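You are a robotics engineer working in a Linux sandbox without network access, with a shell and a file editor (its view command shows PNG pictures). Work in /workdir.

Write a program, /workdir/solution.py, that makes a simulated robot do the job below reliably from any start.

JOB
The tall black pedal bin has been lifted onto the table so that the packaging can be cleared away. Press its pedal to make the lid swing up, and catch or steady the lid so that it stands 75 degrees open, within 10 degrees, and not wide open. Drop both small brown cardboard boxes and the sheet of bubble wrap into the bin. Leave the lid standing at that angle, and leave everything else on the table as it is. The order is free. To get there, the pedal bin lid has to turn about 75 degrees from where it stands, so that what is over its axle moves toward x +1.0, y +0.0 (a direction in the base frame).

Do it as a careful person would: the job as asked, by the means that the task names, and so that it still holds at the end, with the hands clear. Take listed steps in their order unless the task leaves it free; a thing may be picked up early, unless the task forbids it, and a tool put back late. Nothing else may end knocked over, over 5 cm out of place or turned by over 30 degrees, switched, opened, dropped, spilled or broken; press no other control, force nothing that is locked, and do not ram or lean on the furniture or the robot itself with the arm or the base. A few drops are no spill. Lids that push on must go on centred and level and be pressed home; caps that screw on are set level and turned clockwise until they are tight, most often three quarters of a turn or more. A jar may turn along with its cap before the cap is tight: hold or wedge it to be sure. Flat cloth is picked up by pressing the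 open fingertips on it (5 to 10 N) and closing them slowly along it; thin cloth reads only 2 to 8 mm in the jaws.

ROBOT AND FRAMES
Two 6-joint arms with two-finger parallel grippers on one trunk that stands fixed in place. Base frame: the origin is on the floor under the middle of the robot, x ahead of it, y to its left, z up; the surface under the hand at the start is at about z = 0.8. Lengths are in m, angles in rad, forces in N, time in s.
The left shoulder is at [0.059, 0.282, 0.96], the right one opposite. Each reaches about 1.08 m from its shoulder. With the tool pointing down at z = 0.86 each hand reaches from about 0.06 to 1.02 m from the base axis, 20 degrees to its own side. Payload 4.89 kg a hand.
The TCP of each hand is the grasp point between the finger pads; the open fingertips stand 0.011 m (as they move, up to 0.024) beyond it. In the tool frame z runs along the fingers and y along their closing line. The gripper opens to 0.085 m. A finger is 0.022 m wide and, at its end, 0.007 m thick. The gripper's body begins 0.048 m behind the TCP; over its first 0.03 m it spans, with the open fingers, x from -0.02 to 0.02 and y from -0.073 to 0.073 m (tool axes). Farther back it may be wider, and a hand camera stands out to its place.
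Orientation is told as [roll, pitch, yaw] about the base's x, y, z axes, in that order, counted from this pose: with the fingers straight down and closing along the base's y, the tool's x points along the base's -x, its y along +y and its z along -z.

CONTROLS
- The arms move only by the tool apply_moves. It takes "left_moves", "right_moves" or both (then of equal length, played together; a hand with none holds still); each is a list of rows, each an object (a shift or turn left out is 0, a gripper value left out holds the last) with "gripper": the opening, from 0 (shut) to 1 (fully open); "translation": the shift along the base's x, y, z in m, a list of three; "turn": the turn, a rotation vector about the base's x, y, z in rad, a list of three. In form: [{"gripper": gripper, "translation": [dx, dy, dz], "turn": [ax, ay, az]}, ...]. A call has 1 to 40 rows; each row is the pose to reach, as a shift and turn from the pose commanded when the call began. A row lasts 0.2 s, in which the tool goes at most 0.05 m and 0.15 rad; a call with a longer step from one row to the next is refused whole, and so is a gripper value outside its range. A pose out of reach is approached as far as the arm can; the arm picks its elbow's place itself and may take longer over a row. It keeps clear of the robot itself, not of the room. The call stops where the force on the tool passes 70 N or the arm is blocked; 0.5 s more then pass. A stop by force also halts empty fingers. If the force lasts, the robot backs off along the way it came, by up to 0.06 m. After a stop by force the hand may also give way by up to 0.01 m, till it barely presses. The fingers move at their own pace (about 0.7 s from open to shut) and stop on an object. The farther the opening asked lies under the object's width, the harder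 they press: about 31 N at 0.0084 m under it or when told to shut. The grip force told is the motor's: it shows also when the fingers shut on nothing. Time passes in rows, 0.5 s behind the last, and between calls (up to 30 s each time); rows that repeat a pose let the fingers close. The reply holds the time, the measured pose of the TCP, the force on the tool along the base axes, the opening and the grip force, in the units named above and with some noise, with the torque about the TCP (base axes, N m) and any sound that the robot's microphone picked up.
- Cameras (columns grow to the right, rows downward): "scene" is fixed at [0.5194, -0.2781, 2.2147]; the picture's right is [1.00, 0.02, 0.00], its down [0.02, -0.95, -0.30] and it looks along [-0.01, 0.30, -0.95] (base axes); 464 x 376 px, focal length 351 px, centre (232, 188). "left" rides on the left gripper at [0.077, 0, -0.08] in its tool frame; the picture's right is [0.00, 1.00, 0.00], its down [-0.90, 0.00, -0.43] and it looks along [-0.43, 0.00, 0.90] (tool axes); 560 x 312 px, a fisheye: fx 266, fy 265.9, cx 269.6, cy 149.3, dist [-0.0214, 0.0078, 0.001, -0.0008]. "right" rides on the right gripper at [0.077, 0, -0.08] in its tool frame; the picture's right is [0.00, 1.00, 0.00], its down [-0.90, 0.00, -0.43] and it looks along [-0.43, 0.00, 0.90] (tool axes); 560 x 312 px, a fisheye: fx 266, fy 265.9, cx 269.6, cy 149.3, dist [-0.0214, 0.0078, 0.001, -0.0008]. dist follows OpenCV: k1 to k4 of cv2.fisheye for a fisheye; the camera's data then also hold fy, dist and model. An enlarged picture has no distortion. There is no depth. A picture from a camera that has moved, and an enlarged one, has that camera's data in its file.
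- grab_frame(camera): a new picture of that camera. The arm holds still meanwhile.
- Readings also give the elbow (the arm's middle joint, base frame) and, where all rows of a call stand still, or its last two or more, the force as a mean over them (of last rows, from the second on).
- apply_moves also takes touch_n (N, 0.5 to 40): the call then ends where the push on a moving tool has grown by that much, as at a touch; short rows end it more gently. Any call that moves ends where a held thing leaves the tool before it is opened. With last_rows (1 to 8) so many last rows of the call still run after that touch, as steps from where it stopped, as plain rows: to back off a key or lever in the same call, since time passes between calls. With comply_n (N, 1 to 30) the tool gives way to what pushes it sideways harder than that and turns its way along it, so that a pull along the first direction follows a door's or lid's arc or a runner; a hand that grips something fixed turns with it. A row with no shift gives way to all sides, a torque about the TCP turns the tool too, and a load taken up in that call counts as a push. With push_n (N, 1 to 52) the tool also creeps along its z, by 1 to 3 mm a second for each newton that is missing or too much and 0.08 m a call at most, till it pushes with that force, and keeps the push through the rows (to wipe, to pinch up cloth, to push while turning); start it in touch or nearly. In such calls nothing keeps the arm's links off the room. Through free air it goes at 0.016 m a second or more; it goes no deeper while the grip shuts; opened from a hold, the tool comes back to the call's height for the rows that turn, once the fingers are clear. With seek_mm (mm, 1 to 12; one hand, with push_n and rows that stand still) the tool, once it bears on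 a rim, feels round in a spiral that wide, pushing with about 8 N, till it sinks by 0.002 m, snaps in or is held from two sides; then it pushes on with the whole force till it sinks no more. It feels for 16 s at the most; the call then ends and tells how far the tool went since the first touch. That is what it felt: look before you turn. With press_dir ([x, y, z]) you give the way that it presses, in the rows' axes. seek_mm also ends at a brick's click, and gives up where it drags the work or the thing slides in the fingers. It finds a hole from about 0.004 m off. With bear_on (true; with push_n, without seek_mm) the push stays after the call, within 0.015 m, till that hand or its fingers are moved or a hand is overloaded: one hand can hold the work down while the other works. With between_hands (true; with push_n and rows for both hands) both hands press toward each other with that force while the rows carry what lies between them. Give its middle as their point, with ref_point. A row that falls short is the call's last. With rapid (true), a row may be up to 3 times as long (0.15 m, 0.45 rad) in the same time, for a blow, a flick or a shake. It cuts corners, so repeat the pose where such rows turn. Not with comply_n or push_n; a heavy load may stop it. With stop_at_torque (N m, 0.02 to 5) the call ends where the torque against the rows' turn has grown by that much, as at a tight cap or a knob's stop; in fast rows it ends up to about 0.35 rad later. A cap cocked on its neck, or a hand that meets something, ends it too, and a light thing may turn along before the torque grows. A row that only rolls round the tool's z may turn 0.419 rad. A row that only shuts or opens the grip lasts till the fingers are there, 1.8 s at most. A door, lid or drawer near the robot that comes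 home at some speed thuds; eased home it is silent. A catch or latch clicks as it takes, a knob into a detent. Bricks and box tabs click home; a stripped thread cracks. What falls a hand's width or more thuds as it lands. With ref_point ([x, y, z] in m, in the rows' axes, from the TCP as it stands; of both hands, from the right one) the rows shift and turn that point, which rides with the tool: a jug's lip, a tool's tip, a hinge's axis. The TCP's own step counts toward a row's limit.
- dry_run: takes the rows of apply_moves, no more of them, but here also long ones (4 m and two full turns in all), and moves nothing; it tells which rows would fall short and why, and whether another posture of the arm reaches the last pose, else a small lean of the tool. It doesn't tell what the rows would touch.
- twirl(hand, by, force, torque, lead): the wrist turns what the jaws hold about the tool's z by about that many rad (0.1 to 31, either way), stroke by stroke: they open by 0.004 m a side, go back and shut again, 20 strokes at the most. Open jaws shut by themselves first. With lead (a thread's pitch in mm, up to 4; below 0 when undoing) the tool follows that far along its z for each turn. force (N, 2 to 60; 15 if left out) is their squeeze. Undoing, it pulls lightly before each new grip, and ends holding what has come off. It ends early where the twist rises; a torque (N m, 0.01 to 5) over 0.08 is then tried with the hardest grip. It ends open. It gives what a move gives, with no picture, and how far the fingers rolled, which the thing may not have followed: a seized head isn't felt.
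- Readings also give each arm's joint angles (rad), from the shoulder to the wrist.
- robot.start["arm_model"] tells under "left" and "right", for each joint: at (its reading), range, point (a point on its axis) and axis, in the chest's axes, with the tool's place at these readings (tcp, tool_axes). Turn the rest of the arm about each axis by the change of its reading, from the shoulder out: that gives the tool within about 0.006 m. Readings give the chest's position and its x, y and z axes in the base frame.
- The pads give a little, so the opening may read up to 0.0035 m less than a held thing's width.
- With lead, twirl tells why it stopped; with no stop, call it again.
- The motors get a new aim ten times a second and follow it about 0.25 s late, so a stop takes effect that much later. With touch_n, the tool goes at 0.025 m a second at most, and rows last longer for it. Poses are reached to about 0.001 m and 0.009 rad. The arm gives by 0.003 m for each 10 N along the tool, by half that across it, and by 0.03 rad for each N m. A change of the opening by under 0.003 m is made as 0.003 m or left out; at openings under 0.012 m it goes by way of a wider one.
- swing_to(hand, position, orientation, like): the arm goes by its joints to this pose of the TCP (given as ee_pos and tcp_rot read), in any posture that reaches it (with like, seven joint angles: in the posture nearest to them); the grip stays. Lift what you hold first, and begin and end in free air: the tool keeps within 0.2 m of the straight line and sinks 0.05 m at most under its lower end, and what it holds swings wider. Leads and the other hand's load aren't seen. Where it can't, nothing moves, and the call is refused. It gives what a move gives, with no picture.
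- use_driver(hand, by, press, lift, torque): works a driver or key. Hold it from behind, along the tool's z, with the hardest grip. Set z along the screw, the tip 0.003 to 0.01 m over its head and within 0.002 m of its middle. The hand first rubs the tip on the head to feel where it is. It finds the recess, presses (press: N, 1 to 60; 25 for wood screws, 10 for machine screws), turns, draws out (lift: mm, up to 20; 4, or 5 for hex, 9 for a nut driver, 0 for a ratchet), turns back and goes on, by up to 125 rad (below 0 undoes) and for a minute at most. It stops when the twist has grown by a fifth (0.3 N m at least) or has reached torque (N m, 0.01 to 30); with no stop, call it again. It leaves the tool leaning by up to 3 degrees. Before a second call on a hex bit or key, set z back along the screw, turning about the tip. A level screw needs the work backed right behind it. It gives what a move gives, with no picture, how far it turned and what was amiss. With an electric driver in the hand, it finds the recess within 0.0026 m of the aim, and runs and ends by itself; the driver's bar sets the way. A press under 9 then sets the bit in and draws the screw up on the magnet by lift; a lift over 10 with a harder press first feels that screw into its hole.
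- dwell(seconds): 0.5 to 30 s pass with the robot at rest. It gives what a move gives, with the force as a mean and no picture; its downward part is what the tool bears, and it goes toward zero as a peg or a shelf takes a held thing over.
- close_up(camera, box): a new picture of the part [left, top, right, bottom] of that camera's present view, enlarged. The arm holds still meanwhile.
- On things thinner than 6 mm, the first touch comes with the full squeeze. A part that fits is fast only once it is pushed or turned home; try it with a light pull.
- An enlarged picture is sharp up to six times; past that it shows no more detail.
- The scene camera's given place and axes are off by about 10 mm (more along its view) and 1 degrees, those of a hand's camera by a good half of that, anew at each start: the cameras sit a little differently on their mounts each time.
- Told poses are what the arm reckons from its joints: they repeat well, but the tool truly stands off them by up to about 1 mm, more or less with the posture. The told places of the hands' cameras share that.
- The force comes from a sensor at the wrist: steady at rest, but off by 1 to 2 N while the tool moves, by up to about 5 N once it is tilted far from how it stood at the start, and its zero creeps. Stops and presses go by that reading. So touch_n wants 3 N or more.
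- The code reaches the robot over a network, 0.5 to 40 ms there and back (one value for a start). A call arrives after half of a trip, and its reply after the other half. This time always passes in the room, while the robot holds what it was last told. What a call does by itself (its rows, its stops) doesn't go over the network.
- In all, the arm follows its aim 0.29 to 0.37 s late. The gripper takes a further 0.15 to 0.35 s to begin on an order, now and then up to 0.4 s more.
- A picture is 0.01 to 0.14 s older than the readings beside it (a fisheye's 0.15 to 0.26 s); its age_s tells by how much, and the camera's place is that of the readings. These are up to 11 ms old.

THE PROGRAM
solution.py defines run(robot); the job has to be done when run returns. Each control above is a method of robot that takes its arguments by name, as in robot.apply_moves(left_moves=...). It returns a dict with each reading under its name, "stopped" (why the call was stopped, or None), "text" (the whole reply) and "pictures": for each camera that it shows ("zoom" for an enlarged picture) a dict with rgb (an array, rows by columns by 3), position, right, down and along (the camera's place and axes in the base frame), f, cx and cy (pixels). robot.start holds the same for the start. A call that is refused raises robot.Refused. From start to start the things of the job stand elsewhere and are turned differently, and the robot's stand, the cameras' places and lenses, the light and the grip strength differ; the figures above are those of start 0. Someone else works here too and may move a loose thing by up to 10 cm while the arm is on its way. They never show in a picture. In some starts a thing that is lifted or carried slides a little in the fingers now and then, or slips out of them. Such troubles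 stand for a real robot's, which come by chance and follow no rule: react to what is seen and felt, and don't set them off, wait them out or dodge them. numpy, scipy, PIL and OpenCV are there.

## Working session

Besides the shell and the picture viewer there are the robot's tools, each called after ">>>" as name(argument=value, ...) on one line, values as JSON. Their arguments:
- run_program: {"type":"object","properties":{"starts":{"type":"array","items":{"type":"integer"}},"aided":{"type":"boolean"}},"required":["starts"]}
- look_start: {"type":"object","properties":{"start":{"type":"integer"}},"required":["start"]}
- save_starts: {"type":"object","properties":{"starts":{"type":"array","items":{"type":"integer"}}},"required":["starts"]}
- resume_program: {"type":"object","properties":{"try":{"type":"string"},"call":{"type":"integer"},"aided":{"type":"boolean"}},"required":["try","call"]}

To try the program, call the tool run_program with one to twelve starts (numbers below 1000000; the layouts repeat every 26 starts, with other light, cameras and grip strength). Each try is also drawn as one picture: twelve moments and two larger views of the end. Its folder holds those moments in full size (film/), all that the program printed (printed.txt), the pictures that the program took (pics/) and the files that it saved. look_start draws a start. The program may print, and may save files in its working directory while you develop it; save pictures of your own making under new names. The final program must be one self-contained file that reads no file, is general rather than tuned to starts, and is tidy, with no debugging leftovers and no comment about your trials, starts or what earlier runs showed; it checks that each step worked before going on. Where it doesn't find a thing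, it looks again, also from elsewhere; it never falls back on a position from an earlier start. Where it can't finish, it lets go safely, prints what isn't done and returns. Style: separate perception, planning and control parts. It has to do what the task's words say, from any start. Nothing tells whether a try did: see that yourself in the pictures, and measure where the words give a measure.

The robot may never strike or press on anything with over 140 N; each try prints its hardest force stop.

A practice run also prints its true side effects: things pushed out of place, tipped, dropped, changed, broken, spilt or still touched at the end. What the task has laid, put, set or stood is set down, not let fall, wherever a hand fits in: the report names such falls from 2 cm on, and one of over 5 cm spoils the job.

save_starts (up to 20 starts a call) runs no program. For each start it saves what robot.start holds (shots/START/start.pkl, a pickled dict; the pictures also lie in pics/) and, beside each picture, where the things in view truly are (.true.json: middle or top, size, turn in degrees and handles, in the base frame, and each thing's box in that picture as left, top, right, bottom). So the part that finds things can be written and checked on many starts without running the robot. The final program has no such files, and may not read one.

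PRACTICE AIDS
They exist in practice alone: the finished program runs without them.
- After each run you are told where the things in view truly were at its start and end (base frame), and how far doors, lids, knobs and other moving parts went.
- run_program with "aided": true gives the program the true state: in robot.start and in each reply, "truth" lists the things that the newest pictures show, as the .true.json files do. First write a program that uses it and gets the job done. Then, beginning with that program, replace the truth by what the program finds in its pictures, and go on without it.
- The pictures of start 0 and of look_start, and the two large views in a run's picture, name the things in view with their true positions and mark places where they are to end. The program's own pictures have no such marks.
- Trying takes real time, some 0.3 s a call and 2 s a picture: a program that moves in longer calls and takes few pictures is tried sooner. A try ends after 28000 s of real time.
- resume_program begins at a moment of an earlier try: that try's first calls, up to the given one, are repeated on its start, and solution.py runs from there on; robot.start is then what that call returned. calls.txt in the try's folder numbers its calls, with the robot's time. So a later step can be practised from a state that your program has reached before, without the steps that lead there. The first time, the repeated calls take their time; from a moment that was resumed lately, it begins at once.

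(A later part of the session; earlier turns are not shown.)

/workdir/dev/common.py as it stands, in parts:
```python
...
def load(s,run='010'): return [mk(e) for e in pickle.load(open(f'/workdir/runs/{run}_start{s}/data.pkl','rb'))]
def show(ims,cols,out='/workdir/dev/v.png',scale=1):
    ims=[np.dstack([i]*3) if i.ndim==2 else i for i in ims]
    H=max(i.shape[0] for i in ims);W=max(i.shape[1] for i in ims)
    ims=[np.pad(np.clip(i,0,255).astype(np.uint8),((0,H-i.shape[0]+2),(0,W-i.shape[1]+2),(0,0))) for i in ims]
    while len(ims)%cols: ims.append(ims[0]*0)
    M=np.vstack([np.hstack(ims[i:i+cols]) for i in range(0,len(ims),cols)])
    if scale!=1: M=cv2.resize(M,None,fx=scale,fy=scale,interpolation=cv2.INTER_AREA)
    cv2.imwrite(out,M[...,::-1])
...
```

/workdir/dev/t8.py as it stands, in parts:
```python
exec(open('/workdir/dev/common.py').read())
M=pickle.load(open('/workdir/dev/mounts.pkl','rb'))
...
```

View /workdir/runs/013_start0/film.png

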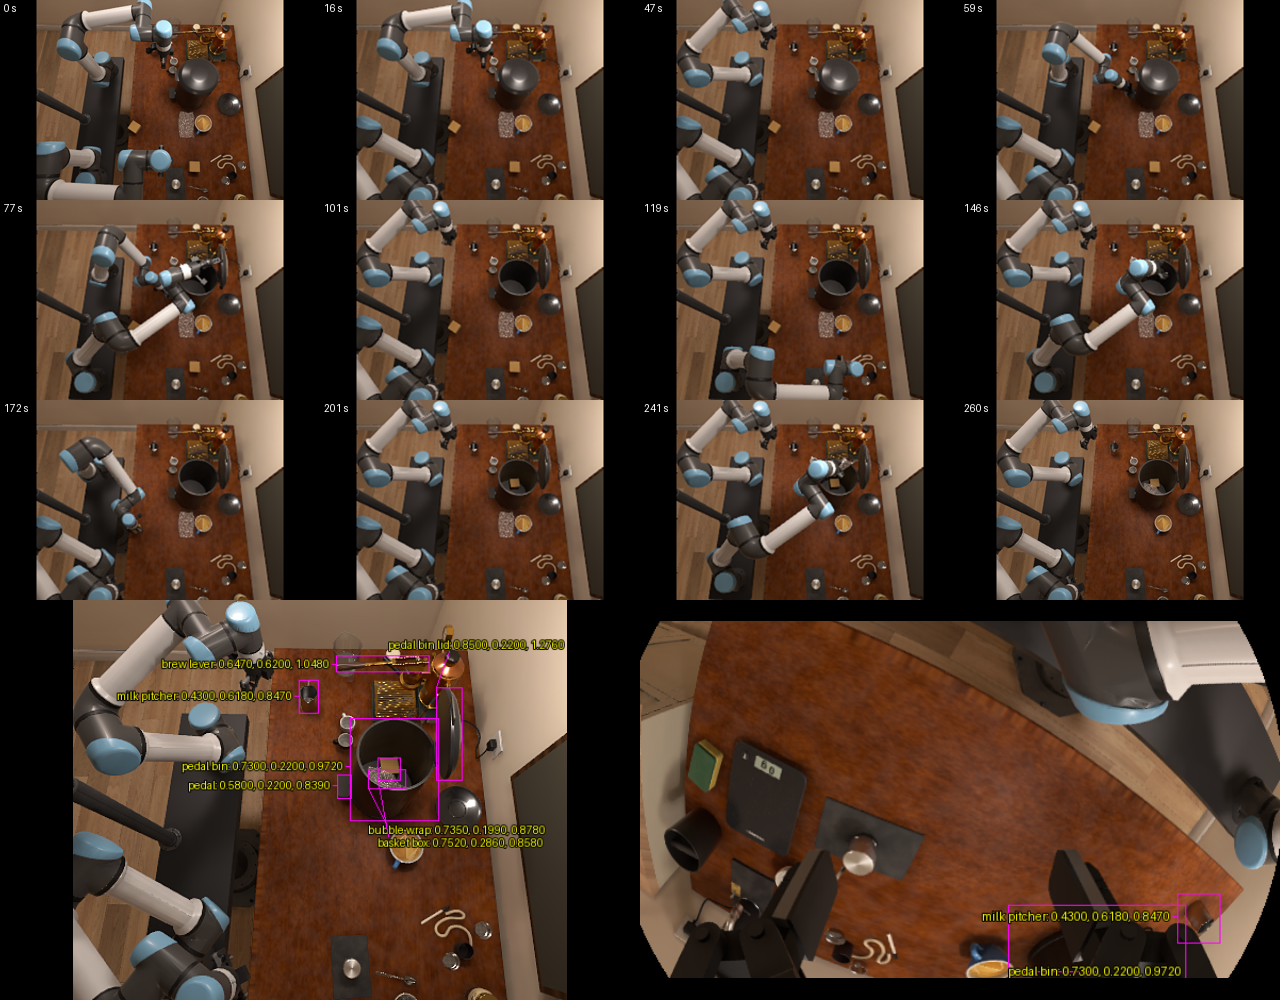

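>>> run_program(starts=[9,21,4,17,3,23], aided=true)

```text
start 9: the program ran to its end; ended at 318 s after 124 calls; force stops 0; side effects: none; picture: runs/014_start9/film.png
truly, at the start (base frame, m): pedal middle [0.782, 0.317, 0.839], turned to -0.0 degrees (shut 0.0, open 6.0); pedal bin lid middle [0.633, 0.318, 1.163], turned to -0.0 degrees (shut 0.0, open 94.0); tamper box middle [0.662, -0.098, 0.834], turned -159.0 degrees; pedal bin middle [0.632, 0.318, 0.972], turned 90.0 degrees; bubble wrap middle [0.644, 0.081, 0.803], its own corners [[0.595, 0.178, 0.809], [0.597, -0.017, 0.809], [0.703, -0.02, 0.803], [0.695, 0.179, 0.803]], 100% lying open; basket box middle [0.451, 0.051, 0.832], turned 44.0 degrees; tamper cap middle [0.56, -0.33, 0.858], turned -90.0 degrees; coffee tamper middle [0.56, -0.33, 0.831], turned -90.0 degrees; tamper box lid middle [0.664, -0.102, 0.868], turned to -0.0 degrees (shut 0.0, open 150.0); tamping mat middle [0.56, -0.33, 0.803], turned -86.0 degrees
truly, at the end (base frame, m): pedal middle [0.782, 0.317, 0.839], turned to -0.0 degrees (shut 0.0, open 6.0); pedal bin lid middle [0.512, 0.319, 1.276], turned to 81.2 degrees (shut 0.0, open 94.0); tamper box middle [0.636, 0.288, 0.857], turned -4.0 degrees; pedal bin middle [0.632, 0.318, 0.972], turned 90.0 degrees; bubble wrap middle [0.616, 0.256, 0.876], its own corners [[0.7, 0.26, 0.925], [0.56, 0.329, 0.9], [0.524, 0.275, 0.827], [0.699, 0.228, 0.831]], 42% lying open; basket box middle [0.69, 0.359, 0.858], turned 143.0 degrees; tamper cap middle [0.56, -0.33, 0.858], turned -90.0 degrees; espresso cup middle [0.525, 0.51, 0.828], turned 180.0 degrees; brew lever middle [0.597, 0.72, 1.048], turned to -0.0 degrees (shut 0.0,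 open 62.0)
truly, parts that move: pedal turns from 0 (shut) to 6 (open) degrees: -0 at the start, -0 to 6.5 on the way, -0 at the end; pedal bin lid turns from 0 (shut) to 94 (open) degrees: -0 at the start, -0 to 81.3 on the way, 81.2 at the end; tamper box lid turns from 0 (shut) to 150 (open) degrees: -0 at the start, -0 to 2.6 on the way, 2.1 at the end; basket box lid turns from 0 (shut) to 150 (open) degrees: -0 at the start, -0 to -0 on the way, -0 at the end; brew lever turns from 0 (shut) to 62 (open) degrees: -0 at the start, -0 to -0 on the way, -0 at the end; steam wand turns from 0 (shut) to 55 (open) degrees: -0 at the start, -0 to -0 on the way, -0 at the end; piston rod slides from 0 (shut) to 36 (open) mm: -0 at the start, -0 to -0 on the way, -0 at the end
Looking again, as stopped in row 4 (right hand): the held thing left the tool; the commanded pose is now the measured one.
Looking again, as the box slipped out of the fingers.
The lid stands at 81.2 degrees.

start 21: the program ran to its end; ended at 256 s after 109 calls; force stops 0; side effects: none; picture: runs/014_start21/film.png
truly, at the start (base frame, m): pedal middle [0.931, -0.008, 0.839], turned to -0.0 degrees (shut 0.0, open 6.0); pedal bin lid middle [0.782, 0.002, 1.163], turned to -0.0 degrees (shut 0.0, open 94.0); tamper box middle [0.749, -0.444, 0.834], turned -1.0 degrees; pedal bin middle [0.781, 0.002, 0.972], turned 86.0 degrees; bubble wrap middle [0.694, -0.269, 0.803], its own corners [[0.645, -0.172, 0.809], [0.647, -0.368, 0.809], [0.753, -0.37, 0.803], [0.745, -0.171, 0.803]], 100% lying open; basket box middle [0.477, -0.313, 0.832], turned -24.0 degrees; brew lever middle [0.647, 0.37, 1.048], turned to -0.0 degrees (shut 0.0, open 62.0); piston rod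 middle [0.832, 0.37, 1.072], slid to -0.0 (shut 0.0, open 0.036); milk pitcher middle [0.43, 0.368, 0.847], turned -90.0 degrees; espresso cup middle [0.59, 0.25, 0.828], turned 110.0 degrees; portafilter middle [0.792, 0.418, 0.949], turned 130.0 degrees; espresso cup middle [0.575, 0.16, 0.828], turned 180.0 degrees; measuring jug middle [0.59, 0.53, 0.872], turned -78.0 degrees
truly, at the end (base frame, m): pedal middle [0.931, -0.008, 0.839], turned to -0.0 degrees (shut 0.0, open 6.0); pedal bin lid middle [0.661, 0.01, 1.276], turned to 81.3 degrees (shut 0.0, open 94.0); tamper box middle [0.787, -0.029, 0.857], turned -2.0 degrees; pedal bin middle [0.781, 0.002, 0.972], turned 86.0 degrees; bubble wrap middle [0.768, -0.063, 0.874], its own corners [[0.85, -0.071, 0.926], [0.716, 0.012, 0.898], [0.675, -0.043, 0.827], [0.849, -0.089, 0.828]], 41% lying open; basket box middle [0.764, 0.074, 0.856], turned 18.0 degrees; brew lever middle [0.647, 0.37, 1.048], turned to -0.0 degrees (shut 0.0, open 62.0); milk pitcher middle [0.43, 0.368, 0.847], turned -90.0 degrees
truly, parts that move: pedal turns from 0 (shut) to 6 (open) degrees: -0 at the start, -0 to 6.5 on the way, -0 at the end; pedal bin lid turns from 0 (shut) to 94 (open) degrees: -0 at the start, -0 to 81.4 on the way, 81.3 at the end; brew lever turns from 0 (shut) to 62 (open) degrees: -0 at the start, -0 to -0 on the way, -0 at the end; piston rod slides from 0 (shut) to 36 (open) mm: -0 at the start, -0 to -0 on the way, -0 at the end; basket box lid turns from 0 (shut) to 150 (open) degrees: -0 at the start, -0 to -0 on the way, -0 at the end; steam wand turns from 0 (shut) to 55 (open) degrees: -0 at the start, -0 to -0 on the way, -0 at the end; steam knob turns from 0 (shut) to 120 (open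) degrees: 0 at the start, 0 to 0 on the way, 0 at the end; gauge needle turns from 0 (shut) to 270 (open) degrees: 6.4 at the start, 6.4 to 6.4 on the way, 6.4 at the end
The lid stands at 81.3 degrees.

start 4: the program ran to its end; ended at 272 s after 109 calls; force stops 0; side effects: none; picture: runs/014_start4/film.png
truly, at the start (base frame, m): pedal middle [0.732, 0.196, 0.839], turned to -0.0 degrees (shut 0.0, open 6.0); pedal bin lid middle [0.723, 0.345, 1.163], turned to -0.0 degrees (shut 0.0, open 94.0); tamper box middle [0.885, 0.038, 0.834], turned 15.0 degrees; pedal bin middle [0.723, 0.346, 0.972], turned 4.0 degrees; bubble wrap middle [0.644, 0.081, 0.803], its own corners [[0.595, 0.178, 0.809], [0.597, -0.017, 0.809], [0.703, -0.02, 0.803], [0.695, 0.179, 0.803]], 100% lying open; basket box middle [0.623, -0.103, 0.832], turned -144.0 degrees; tamper cap middle [0.56, -0.33, 0.858], turned -90.0 degrees; coffee tamper middle [0.56, -0.33, 0.831], turned -90.0 degrees; basket box lid middle [0.626, -0.107, 0.864], turned to -0.0 degrees (shut 0.0, open 150.0); tamping mat middle [0.56, -0.33, 0.803], turned -86.0 degrees
truly, at the end (base frame, m): pedal middle [0.732, 0.196, 0.839], turned to -0.0 degrees (shut 0.0, open 6.0); pedal bin lid middle [0.716, 0.466, 1.276], turned to 81.4 degrees (shut 0.0, open 94.0); tamper box middle [0.683, 0.389, 0.857], turned 124.0 degrees; pedal bin middle [0.723, 0.346, 0.972], turned 4.0 degrees; bubble wrap middle [0.747, 0.355, 0.896], its own corners [[0.669, 0.425, 0.901], [0.732, 0.252, 0.897], [0.82, 0.288, 0.926], [0.761, 0.454, 0.903]], 99% lying open; basket box middle [0.769, 0.336, 0.856], turned -84.0 degrees; tamper cap middle [0.56, -0.33, 0.858], turned -90.0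 degrees; espresso cup middle [0.525, 0.51, 0.828], turned 180.0 degrees; brew lever middle [0.597, 0.72, 1.048], turned to -0.0 degrees (shut 0.0, open 62.0)
truly, parts that move: pedal turns from 0 (shut) to 6 (open) degrees: -0 at the start, -0 to 6.5 on the way, -0 at the end; pedal bin lid turns from 0 (shut) to 94 (open) degrees: -0 at the start, -0 to 81.4 on the way, 81.4 at the end; basket box lid turns from 0 (shut) to 150 (open) degrees: -0 at the start, -0 to -0 on the way, -0 at the end; brew lever turns from 0 (shut) to 62 (open) degrees: -0 at the start, -0 to -0 on the way, -0 at the end; tamper box lid turns from 0 (shut) to 150 (open) degrees: -0 at the start, -0 to 0.2 on the way, 0.2 at the end; steam wand turns from 0 (shut) to 55 (open) degrees: -0 at the start, -0 to -0 on the way, -0 at the end; steam knob turns from 0 (shut) to 120 (open) degrees: 0 at the start, 0 to 0 on the way, 0 at the end; piston rod slides from 0 (shut) to 36 (open) mm: -0 at the start, -0 to -0 on the way, -0 at the end
The lid stands at 81.4 degrees.

start 17: the program ran to its end; ended at 479 s after 220 calls; force stops 0; side effects: tamper box broken; picture: runs/014_start17/film.png
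truly, at the start (base frame, m): pedal middle [0.798, 0.036, 0.839], turned to -0.0 degrees (shut 0.0, open 6.0); pedal bin lid middle [0.773, 0.183, 1.163], turned to -0.0 degrees (shut 0.0, open 94.0); tamper box middle [0.632, -0.307, 0.834], turned 52.0 degrees; pedal bin middle [0.773, 0.184, 0.972], turned 10.0 degrees; bubble wrap middle [0.694, -0.069, 0.803], its own corners [[0.645, 0.028, 0.809], [0.647, -0.167, 0.809], [0.753, -0.17, 0.803], [0.745, 0.029, 0.803]], 100% lying open; basket box middle [0.37, -0.146, 0.832], turned 81.0 degrees; brew lever middle [0.647, 0.57, 1.048], turned to -0.0 degrees (shut 0.0, open 62.0); tamper box lid middle [0.629, -0.304, 0.868], turned to -0.0 degrees (shut 0.0, open 150.0); espresso cup middle [0.575, 0.36, 0.828], turned 180.0 degrees; basket box lid middle [0.366, -0.145, 0.864], turned to -0.0 degrees (shut 0.0, open 150.0); tamper cap middle [0.61, -0.48, 0.858], turned -90.0 degrees; espresso cup middle [0.59, 0.45, 0.828], turned 110.0 degrees
truly, at the end (base frame, m): pedal middle [0.798, 0.036, 0.839], turned to -0.0 degrees (shut 0.0, open 6.0); pedal bin lid middle [0.753, 0.303, 1.276], turned to 81.6 degrees (shut 0.0, open 94.0); tamper box middle [0.304, -0.232, 0.833], turned 77.0 degrees; pedal bin middle [0.773, 0.184, 0.972], turned 10.0 degrees; bubble wrap middle [0.766, 0.201, 0.874], its own corners [[0.675, 0.185, 0.833], [0.816, 0.122, 0.915], [0.875, 0.208, 0.896], [0.712, 0.277, 0.827]], 87% lying open; basket box middle [0.813, 0.172, 0.856], turned 38.0 degrees; milk pitcher middle [0.43, 0.568, 0.847], turned -90.0 degrees; brew lever middle [0.647, 0.57, 1.048], turned to -0.0 degrees (shut 0.0, open 62.0); tamper box lid middle [0.255, -0.221, 0.833], turned to 28.1 degrees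 (shut 0.0, open 150.0)
truly, parts that move: pedal turns from 0 (shut) to 6 (open) degrees: -0 at the start, -0 to 6.5 on the way, -0 at the end; pedal bin lid turns from 0 (shut) to 94 (open) degrees: -0 at the start, -0 to 81.6 on the way, 81.6 at the end; brew lever turns from 0 (shut) to 62 (open) degrees: -0 at the start, -0 to -0 on the way, -0 at the end; tamper box lid turns from 0 (shut) to 150 (open) degrees: -0 at the start, -0 to 28.1 on the way, 28.1 at the end; basket box lid turns from 0 (shut) to 150 (open) degrees: -0 at the start, -0 to -0 on the way, -0 at the end; steam knob turns from 0 (shut) to 120 (open) degrees: 0 at the start, 0 to 0 on the way, 0 at the end; steam wand turns from 0 (shut) to 55 (open) degrees: -0 at the start, -0 to -0 on the way, -0 at the end; kitchen scale tare button slides from 0 (shut) to 2 (open) mm: -0 at the start, -0 to -0 on the way, -0 at the end
Looking again, as the fingers missed the box.
Looking again, as the fingers missed the box.
Looking again, as stopped in row 7 (right hand): the held thing left the tool; the commanded pose is now the measured one.
Looking again, as the box slipped out of the fingers.
Looking again, as the box slipped out of the fingers.
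Not done: 1 box not seen into the bin.
The lid stands at 81.6 degrees.

start 3: the program ran to its end; ended at 270 s after 107 calls; force stops 0; side effects: none; picture: runs/014_start3/film.png
truly, at the start (base frame, m): pedal middle [0.53, 0.22, 0.839], turned to -0.0 degrees (shut 0.0, open 6.0); pedal bin lid middle [0.679, 0.22, 1.163], turned to -0.0 degrees (shut 0.0, open 94.0); tamper box middle [0.924, -0.112, 0.834], turned 89.0 degrees; pedal bin middle [0.68, 0.22, 0.972], turned -90.0 degrees; bubble wrap middle [0.644, -0.019, 0.803], its own corners [[0.595, 0.078, 0.809], [0.597, -0.117, 0.809], [0.703, -0.12, 0.803], [0.695, 0.079, 0.803]], 100% lying open; basket box middle [0.344, -0.359, 0.832], turned 73.0 degrees; brew lever middle [0.597, 0.62, 1.048], turned to -0.0 degrees (shut 0.0, open 62.0); tamper cap middle [0.56, -0.43, 0.858], turned -90.0 degrees; basket box lid middle [0.34, -0.358, 0.864], turned to -0.0 degrees (shut 0.0, open 150.0); espresso cup middle [0.525, 0.41, 0.828], turned 180.0 degrees; coffee tamper middle [0.56, -0.43, 0.831], turned -90.0 degrees
truly, at the end (base frame, m): pedal middle [0.53, 0.22, 0.839], turned to -0.0 degrees (shut 0.0, open 6.0); pedal bin lid middle [0.801, 0.22, 1.276], turned to 81.6 degrees (shut 0.0, open 94.0); tamper box middle [0.638, 0.16, 0.857], turned 147.0 degrees; pedal bin middle [0.68, 0.22, 0.972], turned -90.0 degrees; bubble wrap middle [0.667, 0.245, 0.878], its own corners [[0.582, 0.264, 0.832], [0.691, 0.152, 0.899], [0.77, 0.222, 0.895], [0.655, 0.331, 0.826]], 82% lying open; basket box middle [0.699, 0.252, 0.856], turned 48.0 degrees; brew lever middle [0.597, 0.62, 1.048], turned to -0.0 degrees (shut 0.0, open 62.0); milk pitcher middle [0.38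, 0.618, 0.847], turned -90.0 degrees; tamper cap middle [0.56, -0.43, 0.858], turned -90.0 degrees; espresso cup middle [0.525, 0.41, 0.828], turned 180.0 degrees
truly, parts that move: pedal turns from 0 (shut) to 6 (open) degrees: -0 at the start, -0 to 6.5 on the way, -0 at the end; pedal bin lid turns from 0 (shut) to 94 (open) degrees: -0 at the start, -0 to 81.7 on the way, 81.6 at the end; brew lever turns from 0 (shut) to 62 (open) degrees: -0 at the start, -0 to -0 on the way, -0 at the end; basket box lid turns from 0 (shut) to 150 (open) degrees: -0 at the start, -0 to -0 on the way, -0 at the end; steam wand turns from 0 (shut) to 55 (open) degrees: -0 at the start, -0 to -0 on the way, -0 at the end; kitchen scale tare button slides from 0 (shut) to 2 (open) mm: -0 at the start, -0 to -0 on the way, -0 at the end; steam knob turns from 0 (shut) to 120 (open) degrees: 0 at the start, 0 to 0 on the way, 0 at the end; piston rod slides from 0 (shut) to 36 (open) mm: -0 at the start, -0 to -0 on the way, -0 at the end
The lid stands at 81.6 degrees.

start 23: the program ran to its end; ended at 271 s after 108 calls; force stops 0; side effects: none; picture: runs/014_start23/film.png
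truly, at the start (base frame, m): pedal middle [0.642, 0.176, 0.839], turned to -0.0 degrees (shut 0.0, open 6.0); pedal bin lid middle [0.634, 0.325, 1.163], turned to -0.0 degrees (shut 0.0, open 94.0); tamper box middle [0.734, -0.181, 0.834], turned -78.0 degrees; pedal bin middle [0.634, 0.326, 0.972], turned 3.0 degrees; bubble wrap middle [0.644, 0.081, 0.803], its own corners [[0.595, 0.178, 0.809], [0.597, -0.017, 0.809], [0.703, -0.02, 0.803], [0.695, 0.179, 0.803]], 100% lying open; basket box middle [0.508, 0.067, 0.832], turned 14.0 degrees; tamper cap middle [0.56, -0.33, 0.858], turned -90.0 degrees; coffee tamper middle [0.56, -0.33, 0.831], turned -90.0 degrees; tamping mat middle [0.56, -0.33, 0.803], turned -86.0 degrees; tamper box lid middle [0.738, -0.18, 0.868], turned to -0.0 degrees (shut 0.0, open 150.0)
truly, at the end (base frame, m): pedal middle [0.642, 0.176, 0.839], turned to -0.0 degrees (shut 0.0, open 6.0); pedal bin lid middle [0.628, 0.447, 1.276], turned to 81.7 degrees (shut 0.0, open 94.0); tamper box middle [0.658, 0.377, 0.858], turned 92.0 degrees; pedal bin middle [0.634, 0.326, 0.972], turned 3.0 degrees; bubble wrap middle [0.621, 0.351, 0.872], its own corners [[0.546, 0.3, 0.832], [0.698, 0.304, 0.912], [0.705, 0.41, 0.912], [0.545, 0.399, 0.827]], 82% lying open; basket box middle [0.612, 0.26, 0.858], turned 1.0 degrees; tamper cap middle [0.56, -0.33, 0.858], turned -90.0 degrees; brew lever middle [0.597, 0.72, 1.048], turned to -0.0 degrees (shut 0.0, open 62.0)
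truly, parts that move: pedal turns from 0 (shut) to 6 (open) degrees: -0 at the start, -0 to 6.3 on the way, -0 at the end; pedal bin lid turns from 0 (shut) to 94 (open) degrees: -0 at the start, -0 to 81.7 on the way, 81.7 at the end; tamper box lid turns from 0 (shut) to 150 (open) degrees: -0 at the start, -0 to -0 on the way, -0 at the end; basket box lid turns from 0 (shut) to 150 (open) degrees: -0 at the start, -0 to -0 on the way, -0 at the end; brew lever turns from 0 (shut) to 62 (open) degrees: -0 at the start, -0 to -0 on the way, -0 at the end; steam wand turns from 0 (shut) to 55 (open) degrees: -0 at the start, -0 to -0 on the way, -0 at the end; steam knob turns from 0 (shut) to 120 (open) degrees: 0 at the start, 0 to 0 on the way, 0 at the end; piston rod slides from 0 (shut) to 36 (open) mm: -0 at the start, -0 to -0 on the way, -0 at the end
The lid stands at 81.7 degrees.
```

```bash
cd /workdir; sed -n '9,200p' runs/014_start17/log.txt | grep -v look_at_lid | cut -c1-190; echo; grep -n -B6 -A6 'left the tool' runs/014_start9/log.txt | cut -c1-190 | head -24
```

```text
   69 working left tilt49 az54 at[0.73, 0.247, 1.372] c1.9
   75 push_lid left tilt49 az54 at[0.73, 0.247, 1.372] c1.9
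  109 find_things Box(0.368 -0.145 81) Box(0.630 -0.306 52) Wrap(0.695 -0.065 90) true [[0.632, -0.307, 0.834], [0.37, -0.146, 0.832], [0.694, -0.069, 0.803]]
  109 take Box(0.368 -0.145 81)
  117 look_at Box(0.368 -0.145 81)
  117 working right tilt0 az81 at[0.368, -0.145, 0.836] c0.0
  124 look_at Box(0.368 -0.145 81)
  124 close_on Box(0.368 -0.145 81) right tilt0 az81 at[0.368, -0.145, 0.836] c0.0
  135 drop
  135 working right tilt41 az41 at[0.771, 0.174, 1.174] c0.8 
  150    !  ['heard: thud']
  158 find_things Box(0.630 -0.306 52) Wrap(0.695 -0.065 90) true [[0.632, -0.307, 0.834], [0.813, 0.172, 0.856], [0.694, -0.069, 0.803]]
  158 take Box(0.630 -0.306 52)
  166 look_at Box(0.630 -0.306 52)
  166 working right tilt34 az-128 at[0.63, -0.306, 0.836] c2.0
  174 look_at Box(0.630 -0.305 52)
  174 close_on Box(0.630 -0.306 52) right tilt34 az-128 at[0.63, -0.306, 0.836] c2.0
  184 TROUBLE the fingers missed the box
  189 find_things Box(0.628 -0.307 52) Wrap(0.695 -0.065 90) true [[0.63, -0.308, 0.834], [0.813, 0.172, 0.856], [0.694, -0.069, 0.803]]
  189 take Box(0.628 -0.307 52)
  197 look_at Box(0.628 -0.307 52)
  197 working right tilt34 az-128 at[0.628, -0.307, 0.836] c1.9
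  205 look_at Box(0.628 -0.306 52)
  205 close_on Box(0.628 -0.307 52) right tilt34 az-128 at[0.628, -0.307, 0.836] c1.9
  215 TROUBLE the fingers missed the box
  220 find_things Box(0.626 -0.308 51) Wrap(0.695 -0.065 90) true [[0.628, -0.308, 0.834], [0.813, 0.172, 0.856], [0.694, -0.069, 0.803]]
  220 take Box(0.626 -0.308 51)
  228 look_at Box(0.626 -0.307 52)
  228 working right tilt35 az-128 at[0.626, -0.307, 0.836] c2.0
  236 look_at None
  238 look_at Box(0.593 -0.242 53)
  238 working right tilt13 az-37 at[0.593, -0.242, 0.836] c0.5
  248 look_at Box(0.598 -0.244 53)
  248 close_on Box(0.593 -0.242 53) right tilt13 az-37 at[0.593, -0.242, 0.836] c0.5
  258    ! stopped in row 7 (right hand): the held thing left the tool; the commanded pose is now the measured one ['heard: thud']
  258 TROUBLE stopped in row 7 (right hand): the held thing left the tool; the commanded pose is now the measured one
  258 drop
  258 TROUBLE the box slipped out of the fingers
  265 find_things Box(0.628 -0.253 23) Wrap(0.695 -0.065 90) true [[0.628, -0.25, 0.833], [0.813, 0.172, 0.856], [0.694, -0.069, 0.803]]
  265 take Box(0.628 -0.253 23)
  273 look_at Box(0.626 -0.249 23)
  273 working right tilt19 az-67 at[0.626, -0.249, 0.836] c0.6
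  281 look_at Box(0.625 -0.249 23)
  281 close_on Box(0.626 -0.249 23) right tilt19 az-67 at[0.626, -0.249, 0.836] c0.6
  286    !  ['heard: crack']
  291 drop
  291 working right tilt42 az42 at[0.772, 0.175, 1.178] c0.8 
  306 TROUBLE the box slipped out of the fingers
  314    !  ['heard: thud']
  314 find_things Wrap(0.695 -0.065 90) true [[0.304, -0.232, 0.833], [0.813, 0.172, 0.856], [0.694, -0.069, 0.803]]
  314 take Wrap(0.695 -0.065 90)
  322 look_at Wrap(0.689 -0.067 86)
  322 working right tilt4 az-3 at[0.679, -0.066, 0.828] c0.3
  331 look_at Wrap(0.689 -0.067 84)
  331 close_on Wrap(0.689 -0.067 86) right tilt4 az-3 at[0.679, -0.066, 0.828] c0.3
  337    ! stopped in row 7 (right hand): the force on the tool changed by as much as was asked; the commanded pose now l []
  347 drop
  347 working right tilt40 az39 at[0.752, 0.159, 1.138] c1.4 
  373 find_things None true [[0.304, -0.232, 0.833], [0.813, 0.172, 0.856], [0.766, 0.201, 0.874]]
  373 search
  406 find_things Box(0.305 -0.228 -12) None true [[0.304, -0.232, 0.833], [0.813, 0.172, 0.856], [0.766, 0.201, 0.874]]
  406 find_things None true [[0.304, -0.232, 0.833], [0.813, 0.172, 0.856], [0.766, 0.201, 0.874]]
  406 search
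  476 find_things None true [[0.304, -0.232, 0.833], [0.813, 0.172, 0.856], [0.766, 0.201, 0.874]]
  476 find_things None true [[0.304, -0.232, 0.833], [0.813, 0.172, 0.856], [0.766, 0.201, 0.874]]
  476 end cpu 65 lid 81.6

14-  114 find_things Box(0.660 -0.099 21) Box(0.450 0.050 44) Wrap(0.640 0.080 85) true [[0.662, -0.098, 0.834], [0.451, 0.051, 0.832], [0.644, 0.081, 0.803]]
15-  114 take Box(0.660 -0.099 21)
16-  122 look_at Box(0.662 -0.098 21)
17-  122 working right tilt0 az-69 at[0.662, -0.098, 0.836] c0.0
18-  129 look_at Box(0.662 -0.098 21)
19-  129 close_on Box(0.662 -0.098 21) right tilt0 az-69 at[0.662, -0.098, 0.836] c0.0
20:  139    ! stopped in row 4 (right hand): the held thing left the tool; the commanded pose is now the measured one []
21:  139 TROUBLE stopped in row 4 (right hand): the held thing left the tool; the commanded pose is now the measured one
22-  139 drop
23-  139 TROUBLE the box slipped out of the fingers
24-  146 look_at_lid 81.3 true 81.3
25-  146 find_things Box(0.675 -0.106 22) Box(0.450 0.050 43) Wrap(0.640 0.080 85) true [[0.677, -0.105, 0.834], [0.451, 0.051, 0.832], [0.644, 0.081, 0.803]]
26-  146 take Box(0.675 -0.106 22)
27-  156 look_at Box(0.677 -0.105 22)
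```

```bash
cd /workdir && cat > dev/pics.py <<'EOF'
import sys,pickle,cv2,numpy as np
exec(open('/workdir/dev/common.py').read())
run=sys.argv[1]; pat=sys.argv[2]; D=pickle.load(open(f'/workdir/runs/{run}/data.pkl','rb'))
sel=[(i,e) for i,e in enumerate(D) if (pat in e['tag'] if not pat[0].isdigit() else str(i) in pat.split(','))]
ims=[]
for i,e in sel:
    im=np.array(e['pic']['rgb']).astype(np.uint8).copy(); H=int(sys.argv[3]) if len(sys.argv)>3 else 234; im=cv2.resize(im,(int(im.shape[1]*H/im.shape[0]),H),interpolation=cv2.INTER_AREA)
    cv2.putText(im,f"{i} t{e['state']['time']:.0f}",(3,15),0,0.5,(255,255,0),1); ims.append(im)
show(ims,int(sys.argv[4]) if len(sys.argv)>4 else 4); print(len(ims))
EOF
python3 dev/pics.py 014_start17 take/look_at
```

```text
14
```

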